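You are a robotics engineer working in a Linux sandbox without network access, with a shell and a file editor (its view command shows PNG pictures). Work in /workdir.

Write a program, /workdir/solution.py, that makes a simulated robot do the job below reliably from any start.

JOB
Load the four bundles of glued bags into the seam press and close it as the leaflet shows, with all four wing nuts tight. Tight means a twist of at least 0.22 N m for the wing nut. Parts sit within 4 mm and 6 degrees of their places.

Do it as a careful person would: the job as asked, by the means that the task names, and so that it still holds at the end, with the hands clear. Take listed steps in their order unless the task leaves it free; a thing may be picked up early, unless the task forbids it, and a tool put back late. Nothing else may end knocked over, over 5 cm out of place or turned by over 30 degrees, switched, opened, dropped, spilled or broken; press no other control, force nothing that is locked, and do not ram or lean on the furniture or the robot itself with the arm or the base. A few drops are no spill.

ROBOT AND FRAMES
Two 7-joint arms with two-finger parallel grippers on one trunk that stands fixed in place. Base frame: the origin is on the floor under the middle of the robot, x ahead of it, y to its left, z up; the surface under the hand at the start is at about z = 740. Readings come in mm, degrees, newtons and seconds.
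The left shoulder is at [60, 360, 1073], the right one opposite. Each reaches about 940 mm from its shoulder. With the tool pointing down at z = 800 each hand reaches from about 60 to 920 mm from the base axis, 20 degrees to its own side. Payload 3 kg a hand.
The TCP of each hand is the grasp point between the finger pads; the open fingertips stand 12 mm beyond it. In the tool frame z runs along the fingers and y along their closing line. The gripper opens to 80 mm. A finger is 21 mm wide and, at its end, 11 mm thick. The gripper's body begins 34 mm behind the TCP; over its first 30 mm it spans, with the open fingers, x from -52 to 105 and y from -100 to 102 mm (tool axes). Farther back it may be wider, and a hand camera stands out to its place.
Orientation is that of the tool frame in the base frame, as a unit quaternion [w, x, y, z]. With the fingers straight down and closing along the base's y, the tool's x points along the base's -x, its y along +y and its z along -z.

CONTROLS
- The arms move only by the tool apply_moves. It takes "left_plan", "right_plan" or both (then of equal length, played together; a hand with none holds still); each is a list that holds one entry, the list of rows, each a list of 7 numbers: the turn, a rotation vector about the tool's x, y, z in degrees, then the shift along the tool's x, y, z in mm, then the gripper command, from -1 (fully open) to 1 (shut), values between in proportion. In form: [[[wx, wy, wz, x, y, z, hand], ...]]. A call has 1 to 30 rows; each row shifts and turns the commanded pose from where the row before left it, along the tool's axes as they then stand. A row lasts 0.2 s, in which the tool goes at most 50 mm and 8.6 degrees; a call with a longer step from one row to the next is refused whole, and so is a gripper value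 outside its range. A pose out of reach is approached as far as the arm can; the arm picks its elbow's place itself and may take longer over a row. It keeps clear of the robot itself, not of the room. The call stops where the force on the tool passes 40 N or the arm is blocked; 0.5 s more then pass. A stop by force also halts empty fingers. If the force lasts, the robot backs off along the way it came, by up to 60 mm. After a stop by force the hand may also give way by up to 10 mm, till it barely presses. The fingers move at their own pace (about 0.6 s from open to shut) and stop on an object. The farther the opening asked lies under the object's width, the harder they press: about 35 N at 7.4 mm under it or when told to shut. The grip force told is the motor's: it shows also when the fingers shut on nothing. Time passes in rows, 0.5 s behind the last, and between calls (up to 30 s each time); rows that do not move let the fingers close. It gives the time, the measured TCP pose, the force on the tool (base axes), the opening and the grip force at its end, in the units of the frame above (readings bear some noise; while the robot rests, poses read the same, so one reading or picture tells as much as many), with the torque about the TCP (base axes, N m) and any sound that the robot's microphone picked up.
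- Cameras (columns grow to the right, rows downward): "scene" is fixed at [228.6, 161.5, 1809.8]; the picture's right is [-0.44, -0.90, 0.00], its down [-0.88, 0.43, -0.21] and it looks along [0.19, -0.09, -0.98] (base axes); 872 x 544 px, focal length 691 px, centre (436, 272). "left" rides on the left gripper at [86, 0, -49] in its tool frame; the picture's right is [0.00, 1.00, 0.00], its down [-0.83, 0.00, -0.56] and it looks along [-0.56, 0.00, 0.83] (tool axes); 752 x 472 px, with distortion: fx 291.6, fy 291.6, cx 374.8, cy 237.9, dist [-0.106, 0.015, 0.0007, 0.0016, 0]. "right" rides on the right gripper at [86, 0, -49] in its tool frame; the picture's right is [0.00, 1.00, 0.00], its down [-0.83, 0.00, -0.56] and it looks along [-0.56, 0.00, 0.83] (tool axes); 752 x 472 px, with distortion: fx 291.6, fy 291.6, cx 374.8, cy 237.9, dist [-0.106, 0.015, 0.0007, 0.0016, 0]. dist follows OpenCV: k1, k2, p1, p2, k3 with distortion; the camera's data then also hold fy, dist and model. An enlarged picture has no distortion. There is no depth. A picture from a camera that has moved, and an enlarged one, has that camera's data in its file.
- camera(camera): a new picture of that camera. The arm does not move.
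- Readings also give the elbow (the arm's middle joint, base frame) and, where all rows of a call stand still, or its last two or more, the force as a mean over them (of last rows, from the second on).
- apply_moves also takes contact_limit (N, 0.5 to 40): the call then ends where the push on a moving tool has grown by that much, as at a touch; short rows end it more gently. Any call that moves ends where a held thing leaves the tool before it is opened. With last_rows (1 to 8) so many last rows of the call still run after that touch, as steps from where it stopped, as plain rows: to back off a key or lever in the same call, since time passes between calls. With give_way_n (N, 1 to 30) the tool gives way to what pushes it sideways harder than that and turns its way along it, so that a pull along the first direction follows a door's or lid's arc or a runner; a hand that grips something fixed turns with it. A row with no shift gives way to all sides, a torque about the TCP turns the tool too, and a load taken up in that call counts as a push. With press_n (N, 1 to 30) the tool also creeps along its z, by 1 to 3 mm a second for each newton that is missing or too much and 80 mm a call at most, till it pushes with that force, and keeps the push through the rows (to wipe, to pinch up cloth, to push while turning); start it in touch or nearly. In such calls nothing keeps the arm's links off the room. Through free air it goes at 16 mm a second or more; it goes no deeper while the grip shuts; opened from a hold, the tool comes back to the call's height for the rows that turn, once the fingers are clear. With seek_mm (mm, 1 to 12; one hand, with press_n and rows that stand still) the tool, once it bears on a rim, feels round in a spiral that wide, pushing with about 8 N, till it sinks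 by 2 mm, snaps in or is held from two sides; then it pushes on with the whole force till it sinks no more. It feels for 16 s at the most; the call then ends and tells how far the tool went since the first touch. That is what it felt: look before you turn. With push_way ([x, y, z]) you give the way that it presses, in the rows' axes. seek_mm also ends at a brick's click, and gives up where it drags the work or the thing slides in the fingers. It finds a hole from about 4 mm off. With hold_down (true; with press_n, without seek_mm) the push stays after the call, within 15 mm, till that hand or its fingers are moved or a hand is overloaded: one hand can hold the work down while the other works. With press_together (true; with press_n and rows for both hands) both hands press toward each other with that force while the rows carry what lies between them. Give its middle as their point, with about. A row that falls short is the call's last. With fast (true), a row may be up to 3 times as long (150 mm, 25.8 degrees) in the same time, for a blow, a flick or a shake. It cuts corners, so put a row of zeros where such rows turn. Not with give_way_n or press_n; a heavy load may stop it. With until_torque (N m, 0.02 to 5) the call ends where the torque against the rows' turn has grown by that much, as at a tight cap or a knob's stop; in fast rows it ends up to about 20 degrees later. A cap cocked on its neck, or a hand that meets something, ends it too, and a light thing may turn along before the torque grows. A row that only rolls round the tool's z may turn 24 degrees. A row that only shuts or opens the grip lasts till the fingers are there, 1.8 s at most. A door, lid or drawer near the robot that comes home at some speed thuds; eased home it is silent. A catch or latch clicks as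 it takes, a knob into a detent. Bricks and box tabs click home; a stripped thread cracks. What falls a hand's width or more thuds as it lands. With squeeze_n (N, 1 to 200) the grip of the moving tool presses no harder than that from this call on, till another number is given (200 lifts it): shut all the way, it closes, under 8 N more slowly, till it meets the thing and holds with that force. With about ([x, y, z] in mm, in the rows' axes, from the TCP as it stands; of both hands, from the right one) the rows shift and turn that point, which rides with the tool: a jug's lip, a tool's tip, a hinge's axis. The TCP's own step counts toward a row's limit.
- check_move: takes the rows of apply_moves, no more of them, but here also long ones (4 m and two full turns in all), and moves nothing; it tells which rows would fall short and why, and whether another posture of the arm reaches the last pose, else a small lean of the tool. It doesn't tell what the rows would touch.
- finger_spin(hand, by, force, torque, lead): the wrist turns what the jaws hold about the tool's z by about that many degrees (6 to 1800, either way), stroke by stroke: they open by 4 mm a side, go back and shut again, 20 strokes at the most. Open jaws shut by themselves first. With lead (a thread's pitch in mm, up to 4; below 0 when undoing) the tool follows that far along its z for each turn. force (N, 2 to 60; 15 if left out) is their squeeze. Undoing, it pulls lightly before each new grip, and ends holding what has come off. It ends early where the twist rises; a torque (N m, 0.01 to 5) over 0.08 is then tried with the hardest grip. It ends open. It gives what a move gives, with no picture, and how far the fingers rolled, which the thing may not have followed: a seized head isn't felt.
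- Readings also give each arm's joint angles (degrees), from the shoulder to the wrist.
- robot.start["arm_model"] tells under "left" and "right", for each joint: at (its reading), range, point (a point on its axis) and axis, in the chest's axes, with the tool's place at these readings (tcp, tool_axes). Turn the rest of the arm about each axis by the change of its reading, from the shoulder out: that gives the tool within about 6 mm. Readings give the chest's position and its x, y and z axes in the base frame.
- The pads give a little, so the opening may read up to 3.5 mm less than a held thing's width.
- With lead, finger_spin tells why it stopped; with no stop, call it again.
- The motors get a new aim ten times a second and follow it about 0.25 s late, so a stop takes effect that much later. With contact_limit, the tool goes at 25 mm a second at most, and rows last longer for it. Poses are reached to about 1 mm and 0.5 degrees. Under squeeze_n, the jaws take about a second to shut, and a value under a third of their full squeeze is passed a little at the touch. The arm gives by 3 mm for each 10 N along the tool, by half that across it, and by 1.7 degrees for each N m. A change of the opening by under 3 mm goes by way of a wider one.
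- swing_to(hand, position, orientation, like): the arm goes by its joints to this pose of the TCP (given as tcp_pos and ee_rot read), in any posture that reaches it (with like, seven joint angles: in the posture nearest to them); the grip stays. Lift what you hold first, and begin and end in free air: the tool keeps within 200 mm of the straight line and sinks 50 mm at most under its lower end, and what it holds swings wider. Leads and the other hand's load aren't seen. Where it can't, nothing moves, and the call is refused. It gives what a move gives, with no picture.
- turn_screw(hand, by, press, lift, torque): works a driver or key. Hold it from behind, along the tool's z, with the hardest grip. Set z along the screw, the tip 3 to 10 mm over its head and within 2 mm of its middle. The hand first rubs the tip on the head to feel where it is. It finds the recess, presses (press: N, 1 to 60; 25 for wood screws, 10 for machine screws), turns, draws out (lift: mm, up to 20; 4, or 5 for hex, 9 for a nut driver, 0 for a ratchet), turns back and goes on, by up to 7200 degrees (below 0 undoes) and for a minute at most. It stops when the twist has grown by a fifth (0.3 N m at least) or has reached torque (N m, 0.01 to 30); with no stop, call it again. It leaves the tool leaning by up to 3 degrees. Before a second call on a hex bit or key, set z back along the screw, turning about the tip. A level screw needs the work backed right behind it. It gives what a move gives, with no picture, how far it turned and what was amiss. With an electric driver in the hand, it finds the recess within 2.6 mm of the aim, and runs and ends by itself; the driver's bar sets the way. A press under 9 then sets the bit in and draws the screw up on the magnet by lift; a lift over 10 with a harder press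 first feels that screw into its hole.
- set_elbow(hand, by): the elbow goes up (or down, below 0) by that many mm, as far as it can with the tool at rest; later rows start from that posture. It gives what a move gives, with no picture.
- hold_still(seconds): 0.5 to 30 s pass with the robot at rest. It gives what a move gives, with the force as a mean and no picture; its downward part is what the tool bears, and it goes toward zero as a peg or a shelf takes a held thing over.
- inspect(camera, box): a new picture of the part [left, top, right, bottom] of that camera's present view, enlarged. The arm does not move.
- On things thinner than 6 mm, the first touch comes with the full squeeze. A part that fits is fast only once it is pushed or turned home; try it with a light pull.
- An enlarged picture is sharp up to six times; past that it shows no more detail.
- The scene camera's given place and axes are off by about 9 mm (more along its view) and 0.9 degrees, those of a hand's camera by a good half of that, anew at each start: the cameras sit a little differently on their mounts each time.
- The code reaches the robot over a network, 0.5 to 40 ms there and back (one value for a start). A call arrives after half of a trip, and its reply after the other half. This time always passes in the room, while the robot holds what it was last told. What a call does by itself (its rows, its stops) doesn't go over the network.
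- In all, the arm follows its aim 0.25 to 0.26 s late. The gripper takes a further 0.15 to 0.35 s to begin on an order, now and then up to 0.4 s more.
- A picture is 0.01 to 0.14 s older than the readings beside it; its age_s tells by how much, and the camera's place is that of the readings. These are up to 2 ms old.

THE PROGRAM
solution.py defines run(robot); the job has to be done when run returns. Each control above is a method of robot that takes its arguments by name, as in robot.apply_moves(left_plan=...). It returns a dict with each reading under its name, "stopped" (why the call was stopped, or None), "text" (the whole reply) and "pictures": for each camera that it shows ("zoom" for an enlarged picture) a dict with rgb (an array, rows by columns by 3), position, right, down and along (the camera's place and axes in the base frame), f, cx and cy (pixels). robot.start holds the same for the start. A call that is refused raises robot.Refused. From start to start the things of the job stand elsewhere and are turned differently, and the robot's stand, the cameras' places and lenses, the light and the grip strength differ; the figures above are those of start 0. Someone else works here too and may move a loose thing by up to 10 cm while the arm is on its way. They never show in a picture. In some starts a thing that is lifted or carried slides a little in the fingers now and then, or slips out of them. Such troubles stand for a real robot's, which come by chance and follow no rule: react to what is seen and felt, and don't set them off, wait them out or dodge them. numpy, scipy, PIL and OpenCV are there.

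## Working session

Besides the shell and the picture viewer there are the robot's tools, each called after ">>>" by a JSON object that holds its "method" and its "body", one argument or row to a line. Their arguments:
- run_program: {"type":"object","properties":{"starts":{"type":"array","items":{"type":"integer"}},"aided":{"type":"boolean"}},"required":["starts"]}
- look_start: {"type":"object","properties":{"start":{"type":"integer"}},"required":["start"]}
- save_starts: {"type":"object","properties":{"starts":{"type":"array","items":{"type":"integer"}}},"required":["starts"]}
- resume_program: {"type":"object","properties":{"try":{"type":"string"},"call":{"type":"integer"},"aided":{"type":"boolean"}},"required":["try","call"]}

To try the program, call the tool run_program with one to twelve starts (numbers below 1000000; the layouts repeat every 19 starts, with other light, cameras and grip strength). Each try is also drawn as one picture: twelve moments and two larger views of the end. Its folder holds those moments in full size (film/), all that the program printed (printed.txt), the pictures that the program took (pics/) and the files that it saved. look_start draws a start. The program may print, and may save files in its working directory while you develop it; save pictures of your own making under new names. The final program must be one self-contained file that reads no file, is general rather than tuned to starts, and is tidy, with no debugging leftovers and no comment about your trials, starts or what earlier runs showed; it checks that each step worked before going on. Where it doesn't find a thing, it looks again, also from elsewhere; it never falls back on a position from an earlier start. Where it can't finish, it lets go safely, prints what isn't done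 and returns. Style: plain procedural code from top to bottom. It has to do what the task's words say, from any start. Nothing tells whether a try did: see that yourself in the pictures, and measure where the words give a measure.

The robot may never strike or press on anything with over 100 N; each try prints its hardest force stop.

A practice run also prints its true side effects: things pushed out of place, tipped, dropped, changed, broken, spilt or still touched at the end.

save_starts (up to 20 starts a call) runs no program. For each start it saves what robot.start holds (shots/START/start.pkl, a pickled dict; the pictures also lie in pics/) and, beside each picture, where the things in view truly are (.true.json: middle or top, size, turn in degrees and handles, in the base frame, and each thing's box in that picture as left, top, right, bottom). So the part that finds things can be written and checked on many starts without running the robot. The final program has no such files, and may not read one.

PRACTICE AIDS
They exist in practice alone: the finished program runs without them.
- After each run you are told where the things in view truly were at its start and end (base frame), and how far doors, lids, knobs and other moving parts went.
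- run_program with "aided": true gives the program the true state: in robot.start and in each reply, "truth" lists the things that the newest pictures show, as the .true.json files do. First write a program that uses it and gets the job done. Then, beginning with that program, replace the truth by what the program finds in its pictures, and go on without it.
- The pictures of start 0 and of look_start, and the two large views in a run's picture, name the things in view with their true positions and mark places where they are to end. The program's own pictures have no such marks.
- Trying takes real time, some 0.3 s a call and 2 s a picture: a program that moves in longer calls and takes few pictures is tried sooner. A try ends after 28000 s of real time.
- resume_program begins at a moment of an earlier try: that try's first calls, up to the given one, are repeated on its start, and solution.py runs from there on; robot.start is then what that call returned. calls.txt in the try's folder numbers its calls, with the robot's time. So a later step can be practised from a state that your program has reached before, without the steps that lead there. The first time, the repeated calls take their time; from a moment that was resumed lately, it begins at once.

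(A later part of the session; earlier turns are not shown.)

```bash
cd /workdir/dev; cat p3_find.py p4_plan.py
```

```text
# ---------------------------------------------------------------- finding things

COUNT = {'bed': 1, 'leaflet': 1, 'top board': 1, 'middle board': 1, 'clamp bar': 2, 'bundle': 4, 'wing nut': 4, 'washer': 4}
SMALL = ('washer', 'wing nut')
BOARDS = ('bed', 'middle board', 'top board')
WIDE = ('leaflet', 'top board', 'middle board')
# How a part may lie after a fall: its turns about x and y.
TOPPLED = {'washer': [(90, 0), (25, 0)], 'wing nut': [(90, 18), (90, 0), (90, -18), (120, 0), (30, 0), (0, 30)]}
TILTED = list(product((-30, -15, 0, 15, 30), (-24, -12, 0, 12, 24)))
# Colour beside the table's, in logarithms: (0 brightness, 1 red over green or 2 green over blue), least, most.
TINT = {'bed': (1, .02, 1), 'leaflet': (2, -1, .1), 'top board': (1, -1, -.17), 'middle board': (1, -.05, .2),
        'bundle': (0, 0, 2), 'clamp bar': (2, -1, -.02), 'wing nut': (2, .06, 2), 'washer': (0, -4, -.3)}
WORKTOP = np.array([[160., -520], [880, 640]])
BEHIND = 550
VIEWS = [('left', 560, 260, 1230), ('right', 560, -220, 1230), ('left', 470, 90, 1180), ('right', 440, -90, 1180),
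         ('left', 660, 150, 1200), ('right', 660, -110, 1200)]


def bed():
    return state['things'][0]


def known():
    return [thing for thing in state['things'] if not thing['lost']]


def covers(but=None):
    return [(SHAPE[thing['name']], thing['pose']) for thing in known() if thing is not but]


def missing(name):
    return COUNT[name] - sum(thing['name'] == name for thing in known())


def on_table(pose):
    return abs(pose[2, 3] - TABLE) < 4.5 and lean_of(pose) < 2.5 and pose[2, 2] > 0


def shown(pic, name, pose, but=None):
    """The share of a thing in that pose that a picture can show."""
    points = put(pose, surface(name))
    seen = in_view(pic, points)
    for shape, other in covers(but):
        seen &= ~hidden(put(inv(other), points), put(inv(other), pic['camera'][:3, 3]), shape, -2)
    return seen.mean()


def grid(area, z, cell):
    x, y = np.meshgrid(*[np.arange(lo, hi, cell) for lo, hi in area.T], indexing='ij')
    return np.stack([x, y, np.full(x.shape, float(z))], 2)


def from_above(pic, image, points):
    """An image of the camera, laid out on a grid of points; and where the camera sees that grid."""
    uv = pixels(pic, put(inv(pic['camera']), points.reshape(-1, 3))).reshape(*points.shape[:2], 2)
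    few = points[::3, ::3]
    seen = in_view(pic, few.reshape(-1, 3)).reshape(few.shape[:2]).astype(np.uint8)
    return sample(image, uv), cv2.resize(seen, points.shape[1::-1], interpolation=cv2.INTER_NEAREST) > 0


def tints(rgb):
    return np.log(rgb + 10.) @ np.array([[0, 1, 0], [1, -1, 1], [0, 0, -1]])


def colour(pic, points):
    points = points[in_view(pic, points)]
    if not len(points):
        return np.full(3, np.nan)
    return tints(np.median(sample(pic['rgb'], pixels(pic, put(inv(pic['camera']), points))[None])[0], 0))


def table_colour(pic):
    return colour(pic, grid(np.array([[260, -400], [760, 500]]), TABLE, 10).reshape(-1, 3))


def has_colour(pic, name, pose):
    channel, least, most = TINT[name]
    return least < (colour(pic, put(pose, surface(name) * [.85, .85, 1])) - table_colour(pic))[channel] < most


def peaks(score, apart_by, count):
    found = np.argwhere(score == cv2.dilate(score, np.ones((apart_by, apart_by))))
    return found[np.argsort(-score[tuple(found.T)].astype(float))[:count]]


def edge_maps(pic, points):
    """How clearly an edge runs in each of eight directions, if what the picture shows lies on that grid."""
    image, seen = from_above(pic, soft(pic), points)
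    gx, gy = cv2.Sobel(image, -1, 0, 1) / 8, cv2.Sobel(image, -1, 1, 0) / 8
    xx, xy, yy = [np.einsum('ijk,ijk->ij', a, b) for a, b in ((gx, gx), (gx, gy), (gy, gy))]
    across = [np.sqrt(np.abs(xx * np.sin(a) ** 2 - xy * np.sin(2 * a) + yy * np.cos(a) ** 2)) for a in np.arange(8) * np.pi / 8]
    maps = [np.where(seen, np.maximum(across[k] - across[k - 4], 0) / (across[k] + .04), .2) for k in range(8)]
    return [(255 * cv2.GaussianBlur(m, (0, 0), .7)).astype(np.uint8) for m in maps]


def guesses(pic, area, cell, name, rests, count):
    """The likeliest poses of a thing in an area, by sliding and turning its outline over the picture's edges."""
    found, maps = [], {}
    margin = int(np.linalg.norm(surface(name), axis=1).max() / cell) + 2
    nx, ny = grid(area, 0, cell).shape[:2]
    for rest in rests:
        eye = put(inv(rest), [0, 0, 1e4])
        points, along = outline(SHAPE[name], eye, 1.5 * cell)
        seen = ~hidden(points, eye, SHAPE[name], -.2) & (np.abs(along @ rest[2, :3]) < .9) & (put(rest, points)[:, 2] < rest[2, 3] + 112)
        some = slice(None, None, 1 + seen.sum() // 130)
        points, along = put(rest, points[seen][some]), along[seen][some] @ rest[:3, :3].T
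        heights = 2.5 * cell * np.rint(points[:, 2] / cell / 2.5)
        for z in set(heights) - set(maps):
            maps[z] = edge_maps(pic, grid(area + cell * margin * np.array([[-1], [1]]), z, cell))
        step = np.degrees(2 * cell / np.linalg.norm(points[:, :2], axis=1).max())
        best, best_yaw = np.zeros((nx, ny), np.uint16), np.zeros((nx, ny))
        for yaw in np.arange(-20, 20, step) if name == 'leaflet' else np.arange(0, 360 if lean_of(rest) > 1 else 180, step):
            cells = np.rint(points @ turn('z', yaw).T / cell).astype(int) + margin
            ways = np.rint((np.degrees(np.arctan2(along[:, 1], along[:, 0])) + yaw) / 22.5).astype(int) % 8
            score = np.zeros((nx, ny), np.uint16)
            for (i, j, _), z, way in zip(cells, heights, ways):
                score += maps[z][way][i:i + nx, j:j + ny]
            best_yaw[score > best] = yaw
            best = np.maximum(best, score)
        found += [(best[i, j] / len(points), flat((*(area[0] + cell * np.array([i, j])), 0), best_yaw[i, j]) @ rest)
                  for i, j in peaks(best, 15, count)]
    return [pose for _, pose in sorted(found, key=lambda pair: -pair[0])[:count]]


def resting(name, z, about_x=0., about_y=0.):
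    """The pose of a thing, leaning so, that has its middle over the origin and its lowest point at that height."""
    R = turn('y', about_y) @ turn('x', about_x)
    points = surface(name) @ R.T
    return frame(np.r_[-(points.max(0) + points.min(0))[:2] / 2, z - points[:, 2].min()], R)


def middle(name, pose):
    return put(pose, (surface(name).min(0) + surface(name).max(0)) / 2)


def blobs(pic, area, name, count):
    """Where a picture shows spots of a small part's size and colour: their places on the table or on other things."""
    points = grid(area, TABLE + 10, 1.5)
    image, seen = from_above(pic, pic['rgb'], points)
    light, red, yellow = np.moveaxis(tints(image) - table_colour(pic), 2, 0).astype(np.float32)
    like = np.clip(yellow - 2 * np.abs(red - .08), 0, .6) if name == 'wing nut' else np.clip(-light - 2 * np.maximum(yellow, 0), 0, 1.2) / 2
    score = np.where(seen, cv2.GaussianBlur(like, (0, 0), 3) - cv2.GaussianBlur(like, (0, 0), 10), 0)
    tops, eye, found = obstacles(known(), pic['camera'], None, np.inf), pic['camera'][:3, 3], []
    for i, j in peaks(score, 15, count):
        ray = points[i, j] + np.arange(120, -1, -2)[:, None] * (eye - points[i, j]) / (eye[2] - TABLE - 10)
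        floor = np.array([tops[near, 2].max(initial=TABLE) for near in cKDTree(tops[:, :2]).query_ball_point(ray[:, :2], 4)])
        k = np.argmax(ray[:, 2] <= floor + 10.01)
        if score[i, j] > .05:
            found.append(np.r_[ray[k, :2], floor[k]])
    return found


def taken(name, pose):
    """Whether a thing in that pose would lie where a known thing is."""
    for thing in known():
        solid = surface(thing['name'])
        inside = put(inv(thing['pose']) @ pose, surface(name) * [.8, .8, .6] + [0, 0, 1])
        top = SHAPE[thing['name']][0][2][2] if thing['name'] not in SMALL else solid[:, 2].max()
        if ((inside > np.r_[solid.min(0)[:2], -300]) & (inside < np.r_[solid.max(0)[:2], top + 1])).all(1).mean() > .2:
            return True
    return False


def best_fit(pic, name, poses, sigma):
    fits = [fit(pic, SHAPE[name], pose, sigma, covers()) for pose in poses]
    log('    spot', name, [round(float(q), 2) for _, q in fits], max(fits, key=lambda pair: pair[1])[0][:3, 3], lean_of(max(fits, key=lambda pair: pair[1])[0]))  # DEV
    return max(fits, key=lambda pair: pair[1])


def around(point, reach):
    return point[:2] + reach * np.array([[-1.], [1]])


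def enlarged(pic, name, pose):
    return look(pic['hand'], middle(name, pose), 170 if name in SMALL else 3 * np.ptp(surface(name)[:, :2]))


def believable(pic, name, pose, quality):
    return (quality > (.68 if name in SMALL else .85 if name == 'leaflet' else .78) and shown(pic, name, pose) > .6
            and has_colour(pic, name, pose) and not taken(name, pose))


def note(name, pose):
    """Enter a thing that was found, in the place of the nearest lost one of its kind."""
    lost = [thing for thing in state['things'] if thing['name'] == name and thing['lost']]
    if not lost:
        lost = [dict(name=name, pose=pose, loaded=name == 'bed')]
        state['things'] += lost
    min(lost, key=lambda thing: apart(thing['pose'], pose)).update(pose=pose if name == 'leaflet' else lying(pose), lost=False)


def spot_small(pic, area, name):
    """Likely poses of washers or nuts in a picture, each fitted in an enlarged one."""
    tries = missing(name) + 3
    for point in blobs(pic, area, name, 12):
        upright = shifted(resting(name, 0), point)
        if tries and not taken(name, upright):
            tries -= 1
            zoom = enlarged(pic, name, upright)
            pose, quality = best_fit(zoom, name, guesses(zoom, around(point, 14), .6, name, [resting(name, point[2])], 2), [1, 1, 1.5, 1.5, 1.5, 1.5])
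            if quality < .75 and state['started']:
                rests = [resting(name, point[2], *lean) for lean in TOPPLED[name]]
                pose, quality = best_fit(zoom, name, [pose] + guesses(zoom, around(point, 14), .6, name, rests, 5), [1, 1, 1.5, 6, 6, 6])
            yield pose, quality


def spot_large(pic, area, name, fallen):
    """Likely poses of a larger thing that lies flat on the table or, if it has fallen, on other things."""
    tries = missing(name) + 2
    heights = TABLE + np.arange(0, 115 if fallen else 1, 14)
    rests = [frame((0, 0, z), turn('y', -60 * (name == 'leaflet'))) for z in heights]
    for pose in guesses(pic, area, 2.5, name, rests, 12 * len(rests)):
        if tries and not taken(name, pose) and has_colour(pic, name, pose):
            tries -= 1
            zoom = enlarged(pic, name, pose)
            pose, quality = best_fit(zoom, name, [pose], [3, 3, 4, 1, 1, 2])
            if fallen and quality < .85:
                rests = [resting(name, z, *lean) for z in heights for lean in TILTED]
                pose, quality = best_fit(zoom, name, [pose] + guesses(zoom, around(middle(name, pose), 40), 2.5, name, rests, 6), [3, 3, 6, 5, 4, 2])
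            yield pose, quality


def spot(pic, name, doubtful, near=None):
    """Note the missing things of a kind that a picture shows; those not flat on the table go to the doubtful."""
    points = grid(WORKTOP if near is None else around(near, 150), TABLE, 10).reshape(-1, 3)
    points = points[in_view(pic, points) & (points[:, 0] > (BEHIND if name == 'leaflet' else 0)), :2]
    if len(points) < 200 or not missing(name):
        return
    area = np.array([points.min(0), points.max(0)])
    for pose, quality in spot_small(pic, area, name) if name in SMALL else spot_large(pic, area, name, near is not None):
        if believable(pic, name, pose, quality):
            note(name, pose) if on_table(pose) or name in ('bed', 'leaflet') else doubtful.append((name, pose))
        if not missing(name):
            break


def lying(pose):
    return level(pose) if lean_of(pose) < 2.5 and pose[2, 2] > 0 else pose


def move_press(board, pose):
    """Move the press, with all that is in it, so that one of its boards has that pose."""
    change = level(pose) @ inv(board['pose'])
    change[2, 3] = np.clip(bed()['pose'][2, 3] + change[2, 3], TABLE - 3, TABLE + 3) - bed()['pose'][2, 3]
    for thing in state['things']:
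        if thing['loaded']:
            thing['pose'] = level(change @ thing['pose'])


def rise(hand, z=TABLE + 210):
    if tool(hand)[2, 3] < z - 10:
        go(hand, up(tool(hand), z - tool(hand)[2, 3]))


def park(hand):
    """Take a hand aside, to where its camera watches the press."""
    p = np.array([560, 340 * SIDE[hand], 1230])
    x, y, _ = (bed()['pose'][:3, 3] if state['things'] else [0, 0, 0]) - p
    if np.linalg.norm(tool(hand)[:3, 3] - p) > 20:
        rise(hand)
        swing(hand, tool_at(p, np.degrees(np.arctan2(y, x))))


def overview(hand, *point):
    if apart(tool(OTHER[hand]), frame(point)) < 420 or tool(OTHER[hand])[2, 3] < 1150:
        park(OTHER[hand])
    rise(hand)
    swing(hand, tool_at(point, 0, 20))
    return look(hand)


def is_board(thing):
    return thing['loaded'] and thing['name'] in BOARDS


def top_board():
    """The uppermost board that is in the press so far."""
    return max(filter(is_board, state['things']), key=lambda thing: thing['pose'][2, 3])


def fit_press(pic, sigma, more=()):
    """The bed's pose in a picture, from the bed and the boards, bars and washers on it taken as one body."""
    shape, others = [], list(more)
    for thing in known():
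        if thing['loaded'] and thing['name'] not in ('bundle', 'wing nut'):
            shape += placed(SHAPE[thing['name']], inv(bed()['pose']) @ thing['pose'])
        else:
            others.append((SHAPE[thing['name']], thing['pose']))
    pose, quality = fit_well(pic, shape, bed()['pose'], sigma, others)
    log('    press', pic['hand'], untwist(inv(bed()['pose']) @ pose), quality)  # DEV
    return pose, quality


def find_press(pic):
    """Find the press anew; tells whether the picture shows it."""
    old, board = bed()['pose'], top_board()
    height = board['pose'][2, 3] - old[2, 3]
    for again in (False, True):
        for pose in guesses(pic, around(old[:3, 3], 130), 2.5, board['name'], [flat((0, 0, old[2, 3] + height), 0)], 3) if again else [old]:
            move_press(bed(), flat((*pose[:2, 3], old[2, 3]), nearest(yaw_of(pose), yaw_of(old), 180)))
            pose, quality = fit_press(look(pic['hand'], put(bed()['pose'], [0, 0, 50]), 420), [3, 3, 1.5, .3, .3, 1.5])
            move_press(bed(), pose if quality > .7 else old)
            if quality > .7:
                return True
    return False


def check_places(pics):
    """Measure the loose things anew; one that these pictures should show and don't is lost."""
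    for thing in state['things']:
        name = thing['name']
        pic = max(pics[-1:] if name in WIDE else pics, key=lambda pic: round(shown(pic, name, thing['pose'], thing), 1))
        if not thing['loaded'] and name != 'leaflet' and shown(pic, name, thing['pose'], thing) > .75:
            thing['lost'] = True
            pose, quality = fit(pic, SHAPE[name], thing['pose'], [1.5, 1.5, 1, .3, .3, 1], covers())
            if quality < .8:
                pose, quality = best_fit(enlarged(pic, name, thing['pose']), name, [thing['pose']], [2, 2, 1.5, 1, 1, 2])
            if believable(pic, name, pose, quality) and on_table(pose) == on_table(thing['pose']):
                thing.update(pose=lying(pose), lost=False)


def survey():
    """Find the press and all loose things, from one place after the other till none is missing."""
    press_found, doubtful = False, []
    for k, (hand, x, y, z) in enumerate(VIEWS):
        wide = overview(hand, x, y, z)
        press_found = press_found or find_press(wide)
        pics = [look(hand, [near, y + 25 * SIDE[hand], TABLE], 760) for near in (x - 180, x + 100)] + [wide]
        check_places(pics)
        for name, pose in doubtful:
            if missing(name) and shown(wide, name, pose) > .6:
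                pose, quality = best_fit(enlarged(wide, name, pose), name, [pose], [3, 3, 3, 3, 3, 3])
                if believable(wide, name, pose, quality):
                    note(name, pose)
        for name in COUNT:
            for pic in pics[-1:] if name in WIDE else pics[:-1]:
                spot(pic, name, doubtful)
        for thing in state['things']:
            if thing['lost'] and thing['name'] not in SMALL:
                spot(look(hand, thing['pose'][:3, 3], 650), thing['name'], doubtful, thing['pose'][:3, 3])
        log('  survey', hand, {name: missing(name) for name in COUNT if missing(name)}, len(doubtful))  # DEV
        if k and press_found and not any(map(missing, COUNT)):
            break


def calibrate(hand):
    """Find how a hand's camera sits on its mount, from five views of the bed."""
    park(OTHER[hand])
    centre, views = put(bed()['pose'], [0, 0, 45]), []
    for yaw, tilt in ((0, 30), (-20, 0), (-85, 0), (-150, 0), (-75, 25)):
        swing(hand, aimed_at(centre, 330, yaw * SIDE[hand], tilt, -6))
        pic = look(hand, centre, 400)
        pose, quality = fit(pic, SHAPE['bed'], bed()['pose'], [8, 8, 6, .7, .7, 1.5])
        told = frame(pic['position'], np.array([pic['right'], pic['down'], pic['along']]).T)
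        log('    cal', untwist(inv(bed()['pose']) @ pose), quality)  # DEV
        if quality > .7:
            views.append((pic['tool'] @ twist(untwist(inv(pic['tool']) @ told @ inv(MOUNT)) / 2), inv(pic['camera']) @ pose))

    def miss(x):
        errors = [untwist(inv(G) @ flat(x[6:9], x[9]) @ inv(C) @ inv(MOUNT @ twist(x[:6]))) for G, C in views]
        return np.r_[np.ravel(errors / np.array([.5, .5, .5, .1, .1, .1])), x[:3] / 4, x[3:6] / .5, x[8] - TABLE]
    x = least_squares(miss, np.r_[np.zeros(6), bed()['pose'][:3, 3], yaw_of(bed()['pose'])], loss='soft_l1', f_scale=2).x
    log('mount', hand, x)  # DEV
    state['mount'][hand] = MOUNT @ twist(x[:6])
    move_press(bed(), flat(x[6:9], x[9]))


def get_ready():
    state.update(things=[], started=False)
    for hand in SIDE:
        rise(hand, TABLE + 330)
    for view in VIEWS:
        if missing('bed'):
            spot(overview(*view), 'bed', [])
    for hand in SIDE:
        calibrate(hand)
    survey()
    state['started'] = True
    state['table'] = cv2.convexHull(obstacles(state['things'], np.eye(4), None, np.inf)[:, :2].astype(np.float32))



# ---------------------------------------------------------------- choosing grips

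# For each part: (width between the fingers, heights of the fingertips, shifts along the part, turns of the hand).
GRIPS = {
    'bundle': [(55, (12,), (8, 0, -19, 20, -32, 32, 50), (0, 180))],
    'middle board': [(16, (7.5,), (0, -15, 15, -30, 30, -45, 45), (0, 180))],
    'top board': [(16, (14.5,), (0, -15, 15, -30, 30, -45, 45), (0, 180))],
    'clamp bar': [(24, (2.5, 5, 7.5), (-24, 24, -33, 33, -12, 12, 0, -45, 45, -60, 60), (0, 180))],
    'washer': [(22, (2, 4.5), (0,), range(0, 360, 15))],
    'wing nut': [(42, (9,), (0,), (90, 270)), (16.6, (2, 5), (0,), (0, 180, 20, 200, -20, 160))],
}
ROOM = 3


def grips(name, tilts=(0,)):
    """All ways to hold a part: the tool's pose in the part's frame, the width, and how awkward it is."""
    for kind, (width, tips, shifts, turns) in enumerate(GRIPS[name]):
        for tip, shift, spin, tilt in product(tips, shifts, turns, tilts):
            height = tip + 10.5 * np.sin(np.radians(abs(tilt))) + TIP * np.cos(np.radians(tilt))
            yield (flat((0, 0, 0), spin) @ tool_at((-shift, 0, height), 0, tilt), width,
                   1.5 * kind + .7 * (tip - tips[0]) + .3 * shifts.index(shift) + .12 * abs(tilt))


def room(G, width, points):
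    """The least gap between the hand, on its way down to the pose G, and the table or these points."""
    x, y, z = put(inv(G), points).T
    outside = np.abs(y) - width / 2
    gaps = [np.maximum.reduce([np.abs(x) - 10.5, outside - 12.5, -outside, z - TIP + 8 * (z > TIP)]),
            np.maximum.reduce([np.abs(x) - 15, outside - 24, -outside, z + 6.5])]
    for _, lo, hi in HAND:
        gaps.append(np.maximum.reduce([lo[0] - x, x - hi[0], np.abs(y) - hi[1], z - hi[2] + 4]) - 3)
        gaps.append(put(G, list(product((lo[0], hi[0]), (lo[1], hi[1]), (hi[2],))))[:, 2] - TABLE)
    return np.concatenate(gaps).min()


def strain(hand, G):
    """How near the arm comes to its limits on the way down to G; infinite where it can't go."""
    r = radius(hand, G[:3, 3] - 207 * G[:3, 2])
    if not 308 < r < 778 or not -122 < SIDE[hand] * wrist(hand, G) < 145 or lean_of(G) > 55 or G[2, 2] > 0:
        return np.inf
    return (max(0, 350 - r) + max(0, r - 720)) / 25 + (wrist(hand, G) / 110) ** 4


def ways_to_pick(part, things, tilts=(0,)):
    """The grips with which a hand can get at a part, the best first."""
    points, ways = obstacles(things, part['pose'], part), []
    for rel, width, awkward in grips(part['name'], tilts):
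        G = part['pose'] @ rel
        hands = [hand for hand in SIDE if strain(hand, G) < np.inf]
        gap = room(G, width, points) if hands else 0
        if gap >= ROOM:
            awkward += 8 * sum(np.abs(untwist(inv(G) @ old) / [1.5, 1.5, .5, 2, 2, 6]).max() < 7 for old in state['blocked'])
            ways += [dict(part=part, hand=hand, rel=rel, width=width, opening=width + min(gap, 10),
                          cost=awkward + strain(hand, G) + .15 * max(0, 10 - gap) ** 2) for hand in hands]
    return sorted(ways, key=lambda way: way['cost'])


def way_to_put(way, place, points, least):
    """The way of picking, completed by the best turn of the part at a place; None if there is none."""
    spins = range(0, 360, 15) if way['part']['name'] in ('washer', 'wing nut') else (0, 180)
    start, options = way['part']['pose'] @ way['rel'], []
    for spin in spins:
        G = place @ flat((0, 0, 0), spin) @ way['rel']
        swivel = abs(tool_yaw(way['hand'], G) - tool_yaw(way['hand'], start))
        options.append((strain(way['hand'], G) + swivel / 120, spin, G))
    for cost, spin, G in sorted(options, key=lambda option: option[0]):
        if cost < np.inf and room(G, way['width'] + 4, points) >= least:
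            return dict(way, spin=flat((0, 0, 0), spin), cost=way['cost'] + cost)


def way_to_load(part, place, things):
    """The best way to take a part straight to its place in the press; None if there is none."""
    points = obstacles([thing for thing in things if thing['loaded']], place, within=170)
    best = None
    for way in ways_to_pick(part, things):
        if best and way['cost'] >= best['cost']:
            break
        way = way_to_put(way, place, points, .5)
        if way and (not best or way['cost'] < best['cost']):
            best = way
    return best


def way_to_shift(part, things, works, ways=None):
    """A way to set a part down on a free spot of the table where works(part) holds; None if there is none."""
    ways = ways or ways_to_pick(part, things, (0, -12, 12, -24, 24, 36))
    ways = [way for way in ways if way['cost'] < ways[0]['cost'] + 5][:40]
    others = cKDTree(obstacles(things, part['pose'], part, np.inf)[:, :2])
    body = surface(part['name'])[::3]
    spots = [flat((x, y, TABLE), yaw) for x in range(240, 800, 20) for y in range(-500, 500, 20)
             for yaw in yaw_of(part['pose']) + np.array([0, -45, 45, 90])
             if cv2.pointPolygonTest(state['table'], (x, y), True) > 45]
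    for spot in sorted(spots, key=lambda spot: apart(spot, part['pose']) + .4 * abs(nearest(yaw_of(spot) - yaw_of(part['pose']), 0))):
        if ways and others.query(put(spot, body)[:, :2], distance_upper_bound=28)[0].min() == np.inf:
            points = obstacles(things, spot, part)
            if works(dict(part, pose=spot)):
                for way in ways:
                    G = spot @ way['rel']
                    if strain(way['hand'], G) < 3 and room(G, way['width'] + 6, points) >= 6:
                        return dict(way, spot=spot)
```

```bash
cd /workdir/dev; cat p5_job.py; cat x10.py
```

```text
# ---------------------------------------------------------------- picking and placing

CARRY = 135
PITCH, THREAD_TOP, NUT_SEAT = 1.25, 106.3, 99
SWING = 112
# The grips on a nut that is on its stud: width between the fingers, height of the fingertips, turn of the hand.
ACROSS_TIPS, ON_HUB = (42, 9, 90), (16.6, 4, 0)
CLEAR_OF_WINGS = 52
HOPS = [(0, 0)] + [(r * np.cos(a), r * np.sin(a)) for r, n in ((1, 6), (2, 12)) for a in np.arange(n) * 2 * np.pi / n]


class Setback(Exception):
    """A step went wrong in a way that a new look and another try may mend."""


def refit(pic, thing, sigma, more=(), but=None):
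    """The pose of a thing in a picture, where the other things and more shapes may hide parts of it."""
    sigma = np.array(sigma, float)
    if thing['name'] == 'washer':
        sigma[5] = .01
    pose, quality = fit_well(pic, SHAPE[thing['name']], thing['pose'], sigma, covers(but or thing) + list(more))
    log('    fit', pic['hand'], thing['name'], untwist(inv(thing['pose']) @ pose), quality)  # DEV
    return pose, quality


def hand_shape(hand):
    return [(HAND + finger_shape(reading(hand, 'opening')), tool(hand))]


def close_look(hand, part):
    return look(hand, middle(part['name'], part['pose']), 170) if part['name'] in SMALL else look(hand)


def back(G, distance):
    return G @ frame((0, 0, -distance))


def refresh_press(pic):
    pose, quality = fit_press(pic, [3, 3, 1, .2, .2, 1])
    if quality > .75 and in_view(pic, put(bed()['pose'], surface('bed'))).mean() > .5:
        move_press(bed(), pose)


def refresh_neighbours(pic, part):
    """Measure anew the press and the loose things round a part, so that the gaps between them are known."""
    for thing in [bed()] + loose_parts():
        points = put(thing['pose'], surface(thing['name']))
        distance = np.linalg.norm(points[:, :2] - part['pose'][:2, 3], axis=1).min()
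        if thing is bed() and distance < 130:
            refresh_press(pic)
        elif thing is not part and distance < 70:
            pose, quality = refit(pic, thing, [3, 3, 1, .2, .2, 1])
            if quality > .75 and in_view(pic, points).mean() > .5:
                thing['pose'] = lying(pose)


def sight(hand, part, sigma, pic=None):
    pose, quality = refit(pic or close_look(hand, part), part, sigma)
    if quality < .62:
        raise Setback('is not where it was seen')
    part['pose'] = lying(pose)


def hover(way):
    hand, G = way['hand'], back(way['part']['pose'] @ way['rel'], 120)
    park(OTHER[hand])
    rise(hand)
    swing(hand, up(G, 80))
    state['grip'][hand] = 1 - way['opening'] / 40
    go(hand, G)


def close_in(way):
    """Bring the open fingers down round a part, guided by the hand's camera."""
    hand, part, rel = way['hand'], way['part'], way['rel']
    blocked = glide(hand, back(part['pose'] @ rel, 26), pace=.12, limit=8)
    if not blocked:
        sight(hand, part, [1.3, 1.3, .6, .1, .1, 1])
        G = part['pose'] @ rel
        blocked = glide(hand, back(G, 21), G, pace=.08, limit=6) and (inv(tool(hand)) @ G)[2, 3] > 2.5
    if blocked:
        log('  blocked', untwist(inv(tool(hand)) @ part['pose'] @ rel), ft(hand))  # DEV
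        state['blocked'].append(part['pose'] @ rel)
        raise Setback('could not be reached: the hand touched something')


def reach(way):
    """Put the open fingers round a loose part; tells whether there was room for the hand."""
    hand, part, rel = way['hand'], way['part'], way['rel']
    log('FETCH', part['name'], hand, part['pose'][:3, 3], 'rel', rel[:3, 3], wrist(hand, part['pose'] @ rel), lean_of(rel), 'open', way['opening'], 'cost', way['cost'])  # DEV
    hover(way)
    pic = look(hand)
    refresh_neighbours(pic, part)
    sight(hand, part, [4, 4, 1.5, .3, .3, 3], None if part['name'] in SMALL else pic)
    gap = room(part['pose'] @ rel, way['width'], obstacles(state['things'], part['pose'], part))
    log('  gap', gap)  # DEV
    if gap < ROOM - 1:
        state['blocked'].append(part['pose'] @ rel)
        return False
    state['grip'][hand] = 1 - (way['width'] + np.clip(gap, ROOM, 10)) / 40
    close_in(way)
    return True


def grip(way):
    opening = open_to(way['hand'], 0)
    log('  opening', opening, ft(way['hand']))  # DEV
    if not way['width'] - 4 < opening < way['width'] + 2:
        raise Setback('was not gripped')
    way.update(held=inv(way['rel']), origin=tool(way['hand']))


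def fetch(way):
    """Grip a part and lift it; tells whether there was room for the hand."""
    hand, part = way['hand'], way['part']
    if not reach(way):
        return False
    grip(way)
    carry(way, back(tool(hand), 25), up(back(tool(hand), 25), max(TABLE + CARRY - part['pose'][2, 3] - 22, 40)))
    return True


def holding(way):
    return 'held' in way and state['grip'][way['hand']] > .9 and reading(way['hand'], 'opening') > way['width'] - 4


def check_hold(way):
    way['part']['pose'] = tool(way['hand']) @ way['held']
    if not holding(way):
        raise Setback('slipped out of the fingers')


def carry(way, *goals):
    stopped = go(way['hand'], *goals, pace=.6)['stopped']
    check_hold(way)
    if stopped:
        raise Setback('met something on its way')


def measure_hold(way, pic=None):
    """See how the part sits between the fingers."""
    part = way['part']
    check_hold(way)
    pic = pic or close_look(way['hand'], part)
    across = np.abs(way['held'][1, :3]) if part['name'] != 'washer' else np.zeros(3)
    sigma = np.r_[2 - 1.6 * across, .5 + 1.5 * across] if part['name'] != 'washer' else np.array([1.5, 1.5, 2, 1.5, 1.5, .01])
    pose, quality = max((fit_well(pic, SHAPE[part['name']], part['pose'], sigma * [1, 1, 1, k, k, k]) for k in (.5, 3)), key=lambda pair: pair[1])
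    log('    in hand', untwist(inv(part['pose']) @ pose), quality)  # DEV
    if quality < .55:
        raise Setback('has shifted in the fingers')
    way['held'], part['pose'] = inv(pic['tool']) @ pose, pose


def lower(way, depth, limit=4, **options):
    """Lower a held part that far, or till a second touch confirms the first; gives the way that is left."""
    hand = way['hand']
    z = tool(hand)[2, 3] - depth
    for _ in range(2):
        touched = glide(hand, up(tool(hand), z - tool(hand)[2, 3]), pace=.07, limit=limit, **options)
        check_hold(way)
        if not touched:
            break
    log('  left', tool(hand)[2, 3] - z)  # DEV
    return tool(hand)[2, 3] - z


def over(way, place, height):
    """The tool's pose that holds the part over a place in the press, its underside that high above the bed's."""
    return bed()['pose'] @ up(place, height - place[2, 3]) @ way['spin'] @ inv(way['held'])


def let_go(way, gap=5):
    hand = way['hand']
    state['grip'][hand] = 1 - (way['width'] + gap) / 40
    glide(hand, back(tool(hand), 1))
    open_to(hand, way['width'] + gap)
    glide(hand, back(tool(hand), 30), pace=.2)


def set_down(way, G):
    """Take a held part to the table, where the tool's pose G puts it."""
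    hand = way['hand']
    high = max(TABLE + CARRY + 25, tool(hand)[2, 3])
    carry(way, up(tool(hand), high - tool(hand)[2, 3]), up(back(G, 25), high - back(G, 25)[2, 3]), back(G, 25), back(G, 12))
    lower(way, 18)
    let_go(way)


def shift(way):
    if fetch(way):
        measure_hold(way)
        set_down(way, way['spot'] @ inv(way['held']))
        way['part']['pose'] = flat(np.r_[way['part']['pose'][:2, 3], TABLE], yaw_of(way['part']['pose']))


def seat(way, place, **options):
    """Lower a part onto what lies under its place, and let go."""
    check_hold(way)
    if lower(way, way['part']['pose'][2, 3] - bed()['pose'][2, 3] - place[2, 3] + 5, **options) > 9.5:
        raise Setback('does not go down to its place')
    let_go(way)


def lay_bundle(way, place):
    hand = way['hand']
    carry(way, over(way, place, CARRY))
    carry(way, over(way, place, place[2, 3] + 28))
    pic = look(hand)
    measure_hold(way, pic)
    under = top_board()
    pose, quality = refit(pic, under, [2, 2, 1, .1, .1, .4])
    if quality < .6:
        raise Setback('was not put in: the press is not where it was seen')
    move_press(under, pose)
    glide(hand, over(way, place, place[2, 3] + 20), pace=.1)
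    seat(way, place)


def thread_on(way, place, hop):
    """Lower a part onto its studs, trying a little to each side where it meets their tops."""
    hand = way['hand']
    glide(hand, over(way, place, STUD_TOP + 4), pace=.15)
    top, last = tool(hand)[2, 3] - 4, np.zeros(2)
    for offset in hop * np.array(HOPS):
        if (offset != last).any():
            glide(hand, shifted(tool(hand), np.r_[offset - last, 3]), pace=.1)
        last = offset
        touched = glide(hand, up(tool(hand), top - 8 - tool(hand)[2, 3]), pace=.04, limit=3)
        log('  hop', offset, touched, tool(hand)[2, 3] - top, ft(hand))  # DEV
        check_hold(way)
        if not touched or tool(hand)[2, 3] < top - 4:
            return seat(way, place, limit=5, give_way=2)
    raise Setback('does not go onto the studs')


def lay_board(way, place):
    """The other hand's camera, which stays at rest, sees first the press and then the board held over it."""
    hand, part = way['hand'], way['part']
    pic = look(OTHER[hand], put(bed()['pose'], [0, 0, 55]), 380)
    seen_bed, bed_quality = fit_press(pic, [3, 3, 1, .2, .2, .5], hand_shape(hand))
    carry(way, over(way, place, CARRY))
    measure_hold(way)
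    carry(way, over(way, place, STUD_TOP + 12))
    pic = look(OTHER[hand], put(bed()['pose'], [0, 0, STUD_TOP + 15]), 340)
    seen_part, part_quality = refit(pic, part, [3, 3, 1, .3, .3, .5], hand_shape(hand))
    if min(bed_quality, part_quality) < .7:
        raise Setback('was not put in: the press is not where it was seen')
    move_press(bed(), level(part['pose']) @ inv(level(seen_part)) @ level(seen_bed))
    thread_on(way, place, 1.6)


def lay_bar(way, place):
    hand = way['hand']
    outward = 35 * np.sign(place[0, 3]) * bed()['pose'][:3, 0]
    carry(way, shifted(over(way, place, CARRY), outward))
    carry(way, shifted(over(way, place, STUD_TOP + 15), outward))
    pic = look(hand)
    measure_hold(way, pic)
    studs = [piece for b in (-1, 1) for piece in stud(place[0, 3], STUD_Y * b, place[2, 3])]
    pose, quality = fit(pic, studs, bed()['pose'], [2, 2, 1, .1, .1, .3], covers(bed()))
    log('    studs', untwist(inv(bed()['pose']) @ pose), quality)  # DEV
    if quality < .55:
        raise Setback('was not put in: the studs are not where they were seen')
    move_press(bed(), pose)
    glide(hand, over(way, place, STUD_TOP + 8), pace=.2)
    thread_on(way, place, 1.5)


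def aim_at_stud(way, place):
    """Bring a washer or nut close over its stud, guided by a picture that shows both."""
    hand, part = way['hand'], way['part']
    measure_hold(way)
    carry(way, over(way, place, CARRY + 15))
    pose, quality = fit_press(look(hand), [3, 3, 1, .1, .1, .5])
    if quality > .7:
        move_press(bed(), pose)
    glide(hand, over(way, place, STUD_TOP + 15), pace=.2)
    check_hold(way)
    foot = bed()['pose'] @ flat((*place[:2, 3], 0), 0)
    pic = look(hand, put(foot, [0, 0, STUD_TOP + 5]), 130)
    measure_hold(way, pic)
    seen, quality = fit_well(pic, stud(0, 0, place[2, 3] + 1), foot, [2, 2, 1, .03, .03, .01], [(SHAPE[part['name']], part['pose'])])
    log('    stud', tool(hand)[:3, :3].T @ (seen - foot)[:3, 3], quality)  # DEV
    if quality < .58:
        raise Setback('was not put in: the stud is not where it was seen')
    move_press(bed(), shifted(bed()['pose'], put(seen, [0, 0, STUD_TOP]) - put(foot, [0, 0, STUD_TOP])))
    glide(hand, over(way, place, STUD_TOP + 4), pace=.15)


def seek(way):
    """Feel round for the stud, and push the part onto it."""
    play(way['hand'], [np.zeros(6)] * 5, press_n=8, seek_mm=4)
    check_hold(way)


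def lay_washer(way, place):
    hand = way['hand']
    aim_at_stud(way, place)
    top = tool(hand)[2, 3] - 4
    if glide(hand, up(tool(hand), -12), pace=.04, limit=3):
        log('  touch', tool(hand)[2, 3] - top)  # DEV
        seek(way)
    if tool(hand)[2, 3] > top - 5:
        raise Setback('does not go onto its stud')
    seat(way, place, limit=5, give_way=2)


def roll(hand, degrees, step, axis=(0, 0, 1), **options):
    """Turn the tool clockwise, as seen from above, in rows of that many degrees.

    Gives how far it turned, and whether it was stopped.
    """
    n, before = int(abs(degrees) / step) + 1, wrist(hand, tool(hand))
    reply = play(hand, [np.r_[np.multiply(axis, degrees / n), 0, 0, 0]] * n + [np.zeros(6)] * 2, **options)
    return before - wrist(hand, tool(hand)), bool(reply['stopped'])


def face(way, kind):
    """Choose, of the two grips of that kind on a nut, the one that leaves the wrist a long turn."""
    width, tip, spin = kind
    rels = [flat((0, 0, 0), spin + half) @ tool_at((0, 0, tip + TIP), 0) for half in (0, 180)]
    way.update(width=width, opening=width + 10, rel=min(rels, key=lambda rel: abs(wrist(way['hand'], way['part']['pose'] @ rel) - 25)))


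def screw(way, most, step, torque):
    """With the open fingers round a nut, turn it down in half turns; gives the angle at which the twist rose, if it did."""
    hand, nut = way['hand'], way['part']
    start, turned = nut['pose'], 0
    while True:
        opening = open_to(hand, 0)
        if not way['width'] - 4 < opening < way['width'] + 7:
            raise Setback('was not gripped')
        angle, stopped = roll(hand, min(wrist(hand, tool(hand)) + SWING, most - turned), step, until_torque=torque, give_way_n=30)
        turned += angle
        nut['pose'] = up(start, -turned / 360 * PITCH) @ flat((0, 0, 0), -turned)
        off = (nut['pose'] @ way['rel'] - tool(hand))[:3, 3]
        log('  stroke', off, turned, stopped, ft(hand), opening, reading(hand, 'opening'))  # DEV
        if stopped or turned > most - 20:
            let_go(way, CLEAR_OF_WINGS - way['width'])
            return turned if stopped else None
        open_to(hand, CLEAR_OF_WINGS)
        play(hand, [np.r_[0, 0, 0, .7 * off @ tool(hand)[:3, :3]]] + [[0, 0, -22.5, 0, 0, 0]] * 8 + [np.zeros(6)] * 2, give_way_n=30)


def over_washer(nut):
    return nut['pose'][2, 3] - bed()['pose'][2, 3] - NUT_SEAT


def run_down(way):
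    """Spin a nut that has just taken the thread down to a little over its washer, so that the boards stay level."""
    hand, nut = way['hand'], way['part']
    open_to(hand, CLEAR_OF_WINGS)
    face(way, ACROSS_TIPS)
    glide(hand, nut['pose'] @ way['rel'], pace=1)
    screw(way, (over_washer(nut) - .5) / PITCH * 360, 23, .15)


def start_thread(way):
    """Turn a nut on the top of its stud, and try with a light pull whether the thread has taken."""
    hand, nut = way['hand'], way['part']
    seek(way)
    turning = dict(axis=-way['held'][:3, 2], about=way['held'][:3, 3].tolist())
    angle, jammed = roll(hand, wrist(hand, tool(hand)) + SWING, 8, press_n=4, until_torque=.15, **turning)
    check_hold(way)
    pose = level(nut['pose'])
    log('  turned', angle, over_washer(nut), ft(hand))  # DEV
    if jammed:
        roll(hand, -angle - 10, 8, give_way_n=30, **turning)
        raise Setback('went onto its stud crooked')
    if pose[2, 3] > bed()['pose'][2, 3] + STUD_TOP + 1 or not glide(hand, up(tool(hand), 6), pace=.03, limit=7):
        raise Setback('did not take the thread')
    pose[2, 3] = bed()['pose'][2, 3] + THREAD_TOP - angle / 360 * PITCH
    nut.update(pose=pose, loaded=True)
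    attempt(run_down, dict(part=nut, hand=hand))


def lay_nut(way, place):
    hand = way['hand']
    way['spin'] = way['spin'] @ flat((0, 0, 0), SWING - wrist(hand, over(way, place, STUD_TOP)))
    aim_at_stud(way, place)
    top = tool(hand)[2, 3] - 4  # DEV
    if not glide(hand, up(tool(hand), -12), pace=.03, limit=3):
        raise Setback('missed its stud')
    log('  touch', tool(hand)[2, 3] - top, ft(hand))  # DEV
    start_thread(way)


def sits(name, pose, place):
    """Whether a part in that pose lies flat at a place in the press; one that is down on its studs can't be far off."""
    off = inv(bed()['pose'] @ place) @ pose
    askew = 0 if name in SMALL else abs(nearest(yaw_of(off), 0, 180))
    return (np.linalg.norm(off[:2, 3]) < (3.6 if name == 'bundle' else 8) and abs(off[2, 3]) < 3.6
            and lean_of(off) < (1.2 if name in STACK else 5) and askew < 4)


def check_seat(hand, part, place):
    """Look from above whether a part lies at its place."""
    name, before, under = part['name'], part['pose'], top_board()
    go(hand, up(tool(hand), max(TABLE + place[2, 3] + 80, TABLE + 165) - tool(hand)[2, 3]))
    part['pose'] = bed()['pose'] @ place
    pic = close_look(hand, part)
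    if name == 'bundle':
        pose, quality = refit(pic, under, [2, 2, 1, .1, .1, .5])
        if quality > .7:
            move_press(under, pose)
    pose, quality = refit(pic, part, [2, 2, 2, 1, 1, 1])
    part['loaded'] = quality > .6 and sits(name, pose, place)
    part['pose'] = bed()['pose'] @ place if part['loaded'] else pose if quality > .6 else before
    if part['loaded'] and is_board(part):
        refresh_press(pic)
    return part['loaded']


def put_back(way):
    """Set a held part down where it was taken or, if that was not on the table, on a free spot."""
    hand, part = way['hand'], way['part']
    if glide(hand, up(tool(hand), max(TABLE + CARRY - part['pose'][2, 3], 1)), pace=.1, limit=15, give_way=4):
        raise Setback('is stuck')
    free = None
    if not on_table(way['origin'] @ inv(way['rel'])):
        free = way_to_shift(part, state['things'], lambda moved: easy_to_take(part, moved), [way])
    set_down(way, free['spot'] @ inv(way['held']) if free else way['origin'])


def recover(way, trouble):
    """Put back what the hand still holds, and look at everything anew."""
    hand, part = way['hand'], way['part']
    print(f"The {part['name']} {trouble}; looking again.")
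    state['setbacks'] = state.get('setbacks', 0) + 1  # DEV
    if holding(way):
        try:
            put_back(way)
        except Setback:
            pass
    open_to(hand, max(way['width'] + 5, reading(hand, 'opening')))
    go(hand, back(tool(hand), 30), pace=.4)
    if state['setbacks'] > MAX_SETBACKS: raise KeyboardInterrupt  # DEV
    part['lost'] = not part['loaded']
    survey()


def attempt(action, way, *arguments):
    try:
        return action(way, *arguments)
    except Setback as trouble:
        recover(way, trouble)
        return False


def easy_to_take(part, moved, most=3):
    """Whether a part, moved so, can be picked with ease when its turn comes."""
    things = [thing for thing in state['things'] if thing is not part]
    if part['name'] not in STACK:
        things = [thing for thing in things if thing['name'] not in STACK]
        things += [dict(name=name, pose=bed()['pose'] @ place) for name, place, _ in STEPS if name in STACK]
    return any(way['cost'] < most for way in ways_to_pick(moved, things))


def move_aside(parts):
    """Take the first of these parts that a hand can get at to a better spot; tells whether there was one."""
    for part in parts:
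        way = way_to_shift(part, state['things'], lambda moved: easy_to_take(part, moved))
        if way:
            attempt(shift, way)
            return True
    return False


def clear_round_press():
    """Move aside the small parts that the hands could not get at once the press stands loaded."""
    for _ in range(12):
        if not move_aside(part for part in loose_parts() if part['name'] not in STACK and not easy_to_take(part, part, 6)):
            break


def choose_first_pocket():
    """Turn the bed's frame so that the first bundle goes in on the side away from the nearest clamp bar."""
    sides = [(inv(bed()['pose']) @ part['pose'])[1, 3] for part in loose_parts() if part['name'] == 'clamp bar']
    if min(sides, key=abs, default=0) > 0:
        bed()['pose'] = bed()['pose'] @ flat((0, 0, 0), 180)


def loose_parts():
    return [thing for thing in known() if not thing['loaded'] and thing['name'] != 'leaflet']


def put_in(way, place, lay):
    hand, part = way['hand'], way['part']
    if apart(part['pose'], bed()['pose'] @ place) < 6:
        if part['name'] == 'wing nut' and lean_of(part['pose']) < 10 and reach(way):
            grip(way)
            start_thread(way)
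            return True
        hover(way)
        if check_seat(hand, part, place @ way['spin']):
            return True
    if not fetch(way):
        return False
    lay(way, place)
    if not part['loaded'] and not check_seat(hand, part, place @ way['spin']):
        raise Setback('does not lie at its place')
    return True


def load(name, place, lay):
    """Put a part of that kind at a place in the press; a part that has fallen onto something is taken first."""
    for _ in range(12):
        parts = [part for part in loose_parts() if part['name'] == name]
        astray = [part for part in loose_parts() if not on_table(part['pose'])]
        ways = [way_to_load(part, bed()['pose'] @ place, state['things']) for part in astray or parts if part['name'] == name]
        way = min(filter(None, ways), key=lambda way: way['cost'], default=None)
        if way and way['cost'] < 20:
            if attempt(put_in, way, place, lay):
                return True
        elif not move_aside(astray or parts):
            survey()
    return False


# ---------------------------------------------------------------- tightening

TIGHT = .4
# How far the fingers turn on a nut's hub before they bear on its wings, and a little more.
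PLAY, LITTLE = 30, 12


def tighten(way):
    """Turn a nut with its wings borne by the fingers; tells whether it held against the twist at once."""
    hand, nut = way['hand'], way['part']
    face(way, ON_HUB)
    log('TIGHTEN', hand, nut['pose'][:3, 3], wrist(hand, nut['pose'] @ way['rel']))  # DEV
    hover(way)
    refresh_press(look(hand))
    pic, p = close_look(hand, nut), nut['pose'][:3, 3]
    poses = guesses(pic, around(p, 7), .6, 'wing nut', [resting('wing nut', p[2])], 2) + [nut['pose']]
    pose, quality = max((refit(pic, dict(nut, pose=pose), [1.5, 1.5, .7, .3, .3, 4], but=nut) for pose in poses), key=lambda pair: pair[1])
    if quality < .62:
        raise Setback('is not seen on its stud')
    nut['pose'] = level(pose)
    face(way, ON_HUB)
    go(hand, back(nut['pose'] @ way['rel'], 70))
    close_in(way)
    turned = screw(way, 400, 1.5, TIGHT)
    nut['pose'] = nut['pose'] @ flat((0, 0, 0), PLAY)
    return turned is not None and turned < PLAY + LITTLE and over_washer(nut) < 3.5


def tighten_all(nuts):
    """Tighten the nuts crosswise, round after round, till none of them gives any more; gives those that still do."""
    for rounds in range(8):
        checkpoint(16 + rounds)  # DEV
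        loose = []
        for nut in nuts:
            hand = min(SIDE, key=lambda hand: abs(radius(hand, nut['pose'][:3, 3]) - 530))
            if not attempt(tighten, dict(part=nut, hand=hand)):
                loose.append(nut)
        if not loose:
            break
    return loose


STACK = ('bundle', 'middle board', 'top board')
STEPS = ([('bundle', flat((0, POCKET_Y * side, 24), 0), lay_bundle) for side in (1, -1)]
         + [('middle board', flat((0, 0, 42), 0), lay_board)]
         + [('bundle', flat((0, POCKET_Y * side, 48), 0), lay_bundle) for side in (1, -1)]
         + [('top board', flat((0, 0, 66), 0), lay_board)]
         + [('clamp bar', flat((STUD_X * end, 0, 78), 90), lay_bar) for end in (1, -1)]
         + [('washer', flat((STUD_X * a, STUD_Y * b, 90), 0), lay_washer) for a, b in CORNERS]
         + [('wing nut', flat((STUD_X * a, STUD_Y * b, NUT_SEAT), 0), lay_nut) for a, b in CORNERS])


def main():
    if 'things' not in state:
        get_ready()
        choose_first_pocket()
    for k, (name, place, lay) in enumerate(STEPS):
        if k < state.get('step', 0): continue  # DEV
        checkpoint(k)  # DEV
        if k < 3:
            clear_round_press()
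        if not load(name, place, lay):
            print('Not done:', name)
            return
    nuts = [min((thing for thing in known() if thing['name'] == name), key=lambda thing: apart(thing['pose'], bed()['pose'] @ place))
            for name, place, _ in STEPS[-4:]]
    print('loose', len(tighten_all(nuts)))
    for hand in SIDE:
        park(hand)


def run(robot):
    begin(robot)
    restore()  # DEV
    try:
        main()
    except KeyboardInterrupt:  # DEV
        print('ABORT')  # DEV
    finally:
        dump()

def probe(hand, XS, YS):
    B = truth('press bed')[0]; B[2, 3] = TABLE
    park(OTHER[hand])
    studs = put(B, [(STUD_X * a, STUD_Y * b, STUD_TOP) for a, b in CORNERS])
    s = studs[np.argmax(studs[:, 0] - studs[:, 1])]
    R = tool_at((0, 0, 0), -90)[:3, :3]
    swing(hand, frame(s + [60, -60, 200], R))
    open_to(hand, 10)
    for y in YS:
        row = []
        for x in XS:
            T = frame(s - R @ [x, y, -22], R)
            go(hand, up(tool(hand), max(0, T[2, 3] - tool(hand)[2, 3])), T)
            hit = glide(hand, frame(s - R @ [x, y, -72], R), pace=.06, limit=2.5)
            q = put(inv(tool(hand)), s)
            row.append(f"{q[0]:.0f},{q[1]:.0f}:{q[2]:.0f}" + ('' if hit else '-'))
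        print('y', y, ' '.join(row), flush=True)
    go(hand, up(tool(hand), 100))

def run(robot):
    global note_call, log
    note_call = log = lambda *a: None
    begin(robot)
    if abs(truth('press bed')[0][0, 3] - 375) < 3:
        state.update(things=[], started=False)
        rise('left', TABLE + 330); rise('right', TABLE + 330)
        return probe('left', (116, 110, 104, 96, 86, 76, 68, 60), (0, -14, 14, -18, 18))
    get_ready()
    rng = np.random.default_rng(int(bed()['pose'][0, 3]))
    for name in ('wing nut', 'washer'):
        parts = sorted((p for p in loose_parts() if p['name'] == name), key=lambda p: -p['pose'][0, 3] * (p['pose'][0, 3] < 680))
        for part in parts:
            for k in range(3):
                ways = ways_to_pick(part, state['things'])
                if not on_table(part['pose']) or not ways or ways[0]['cost'] > 3 or part['lost']: break
                way = ways[0]; hand = way['hand']
                if not attempt(fetch, way): continue
                h, t = rng.uniform(50, 120), rng.uniform(0, 12)
                go(hand, up(tool(hand), TABLE + h - part['pose'][2, 3]) @ frame(R=turn('y', t)))
                before = tool(hand)[:2, 3]
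                open_to(hand, 70); order('hold_still', seconds=2)
                part['lost'] = True
                survey()
                T = part['pose']
                print(name, round(h), round(t), 'lost' if part['lost'] else '', (T[:2, 3] - before).round(), round(T[2, 3]), 'lean', round(np.degrees(np.arccos(T[2, 2]))), 'roll', round(np.degrees(np.arcsin(T[2, 0]))), flush=True)
    dump()
```

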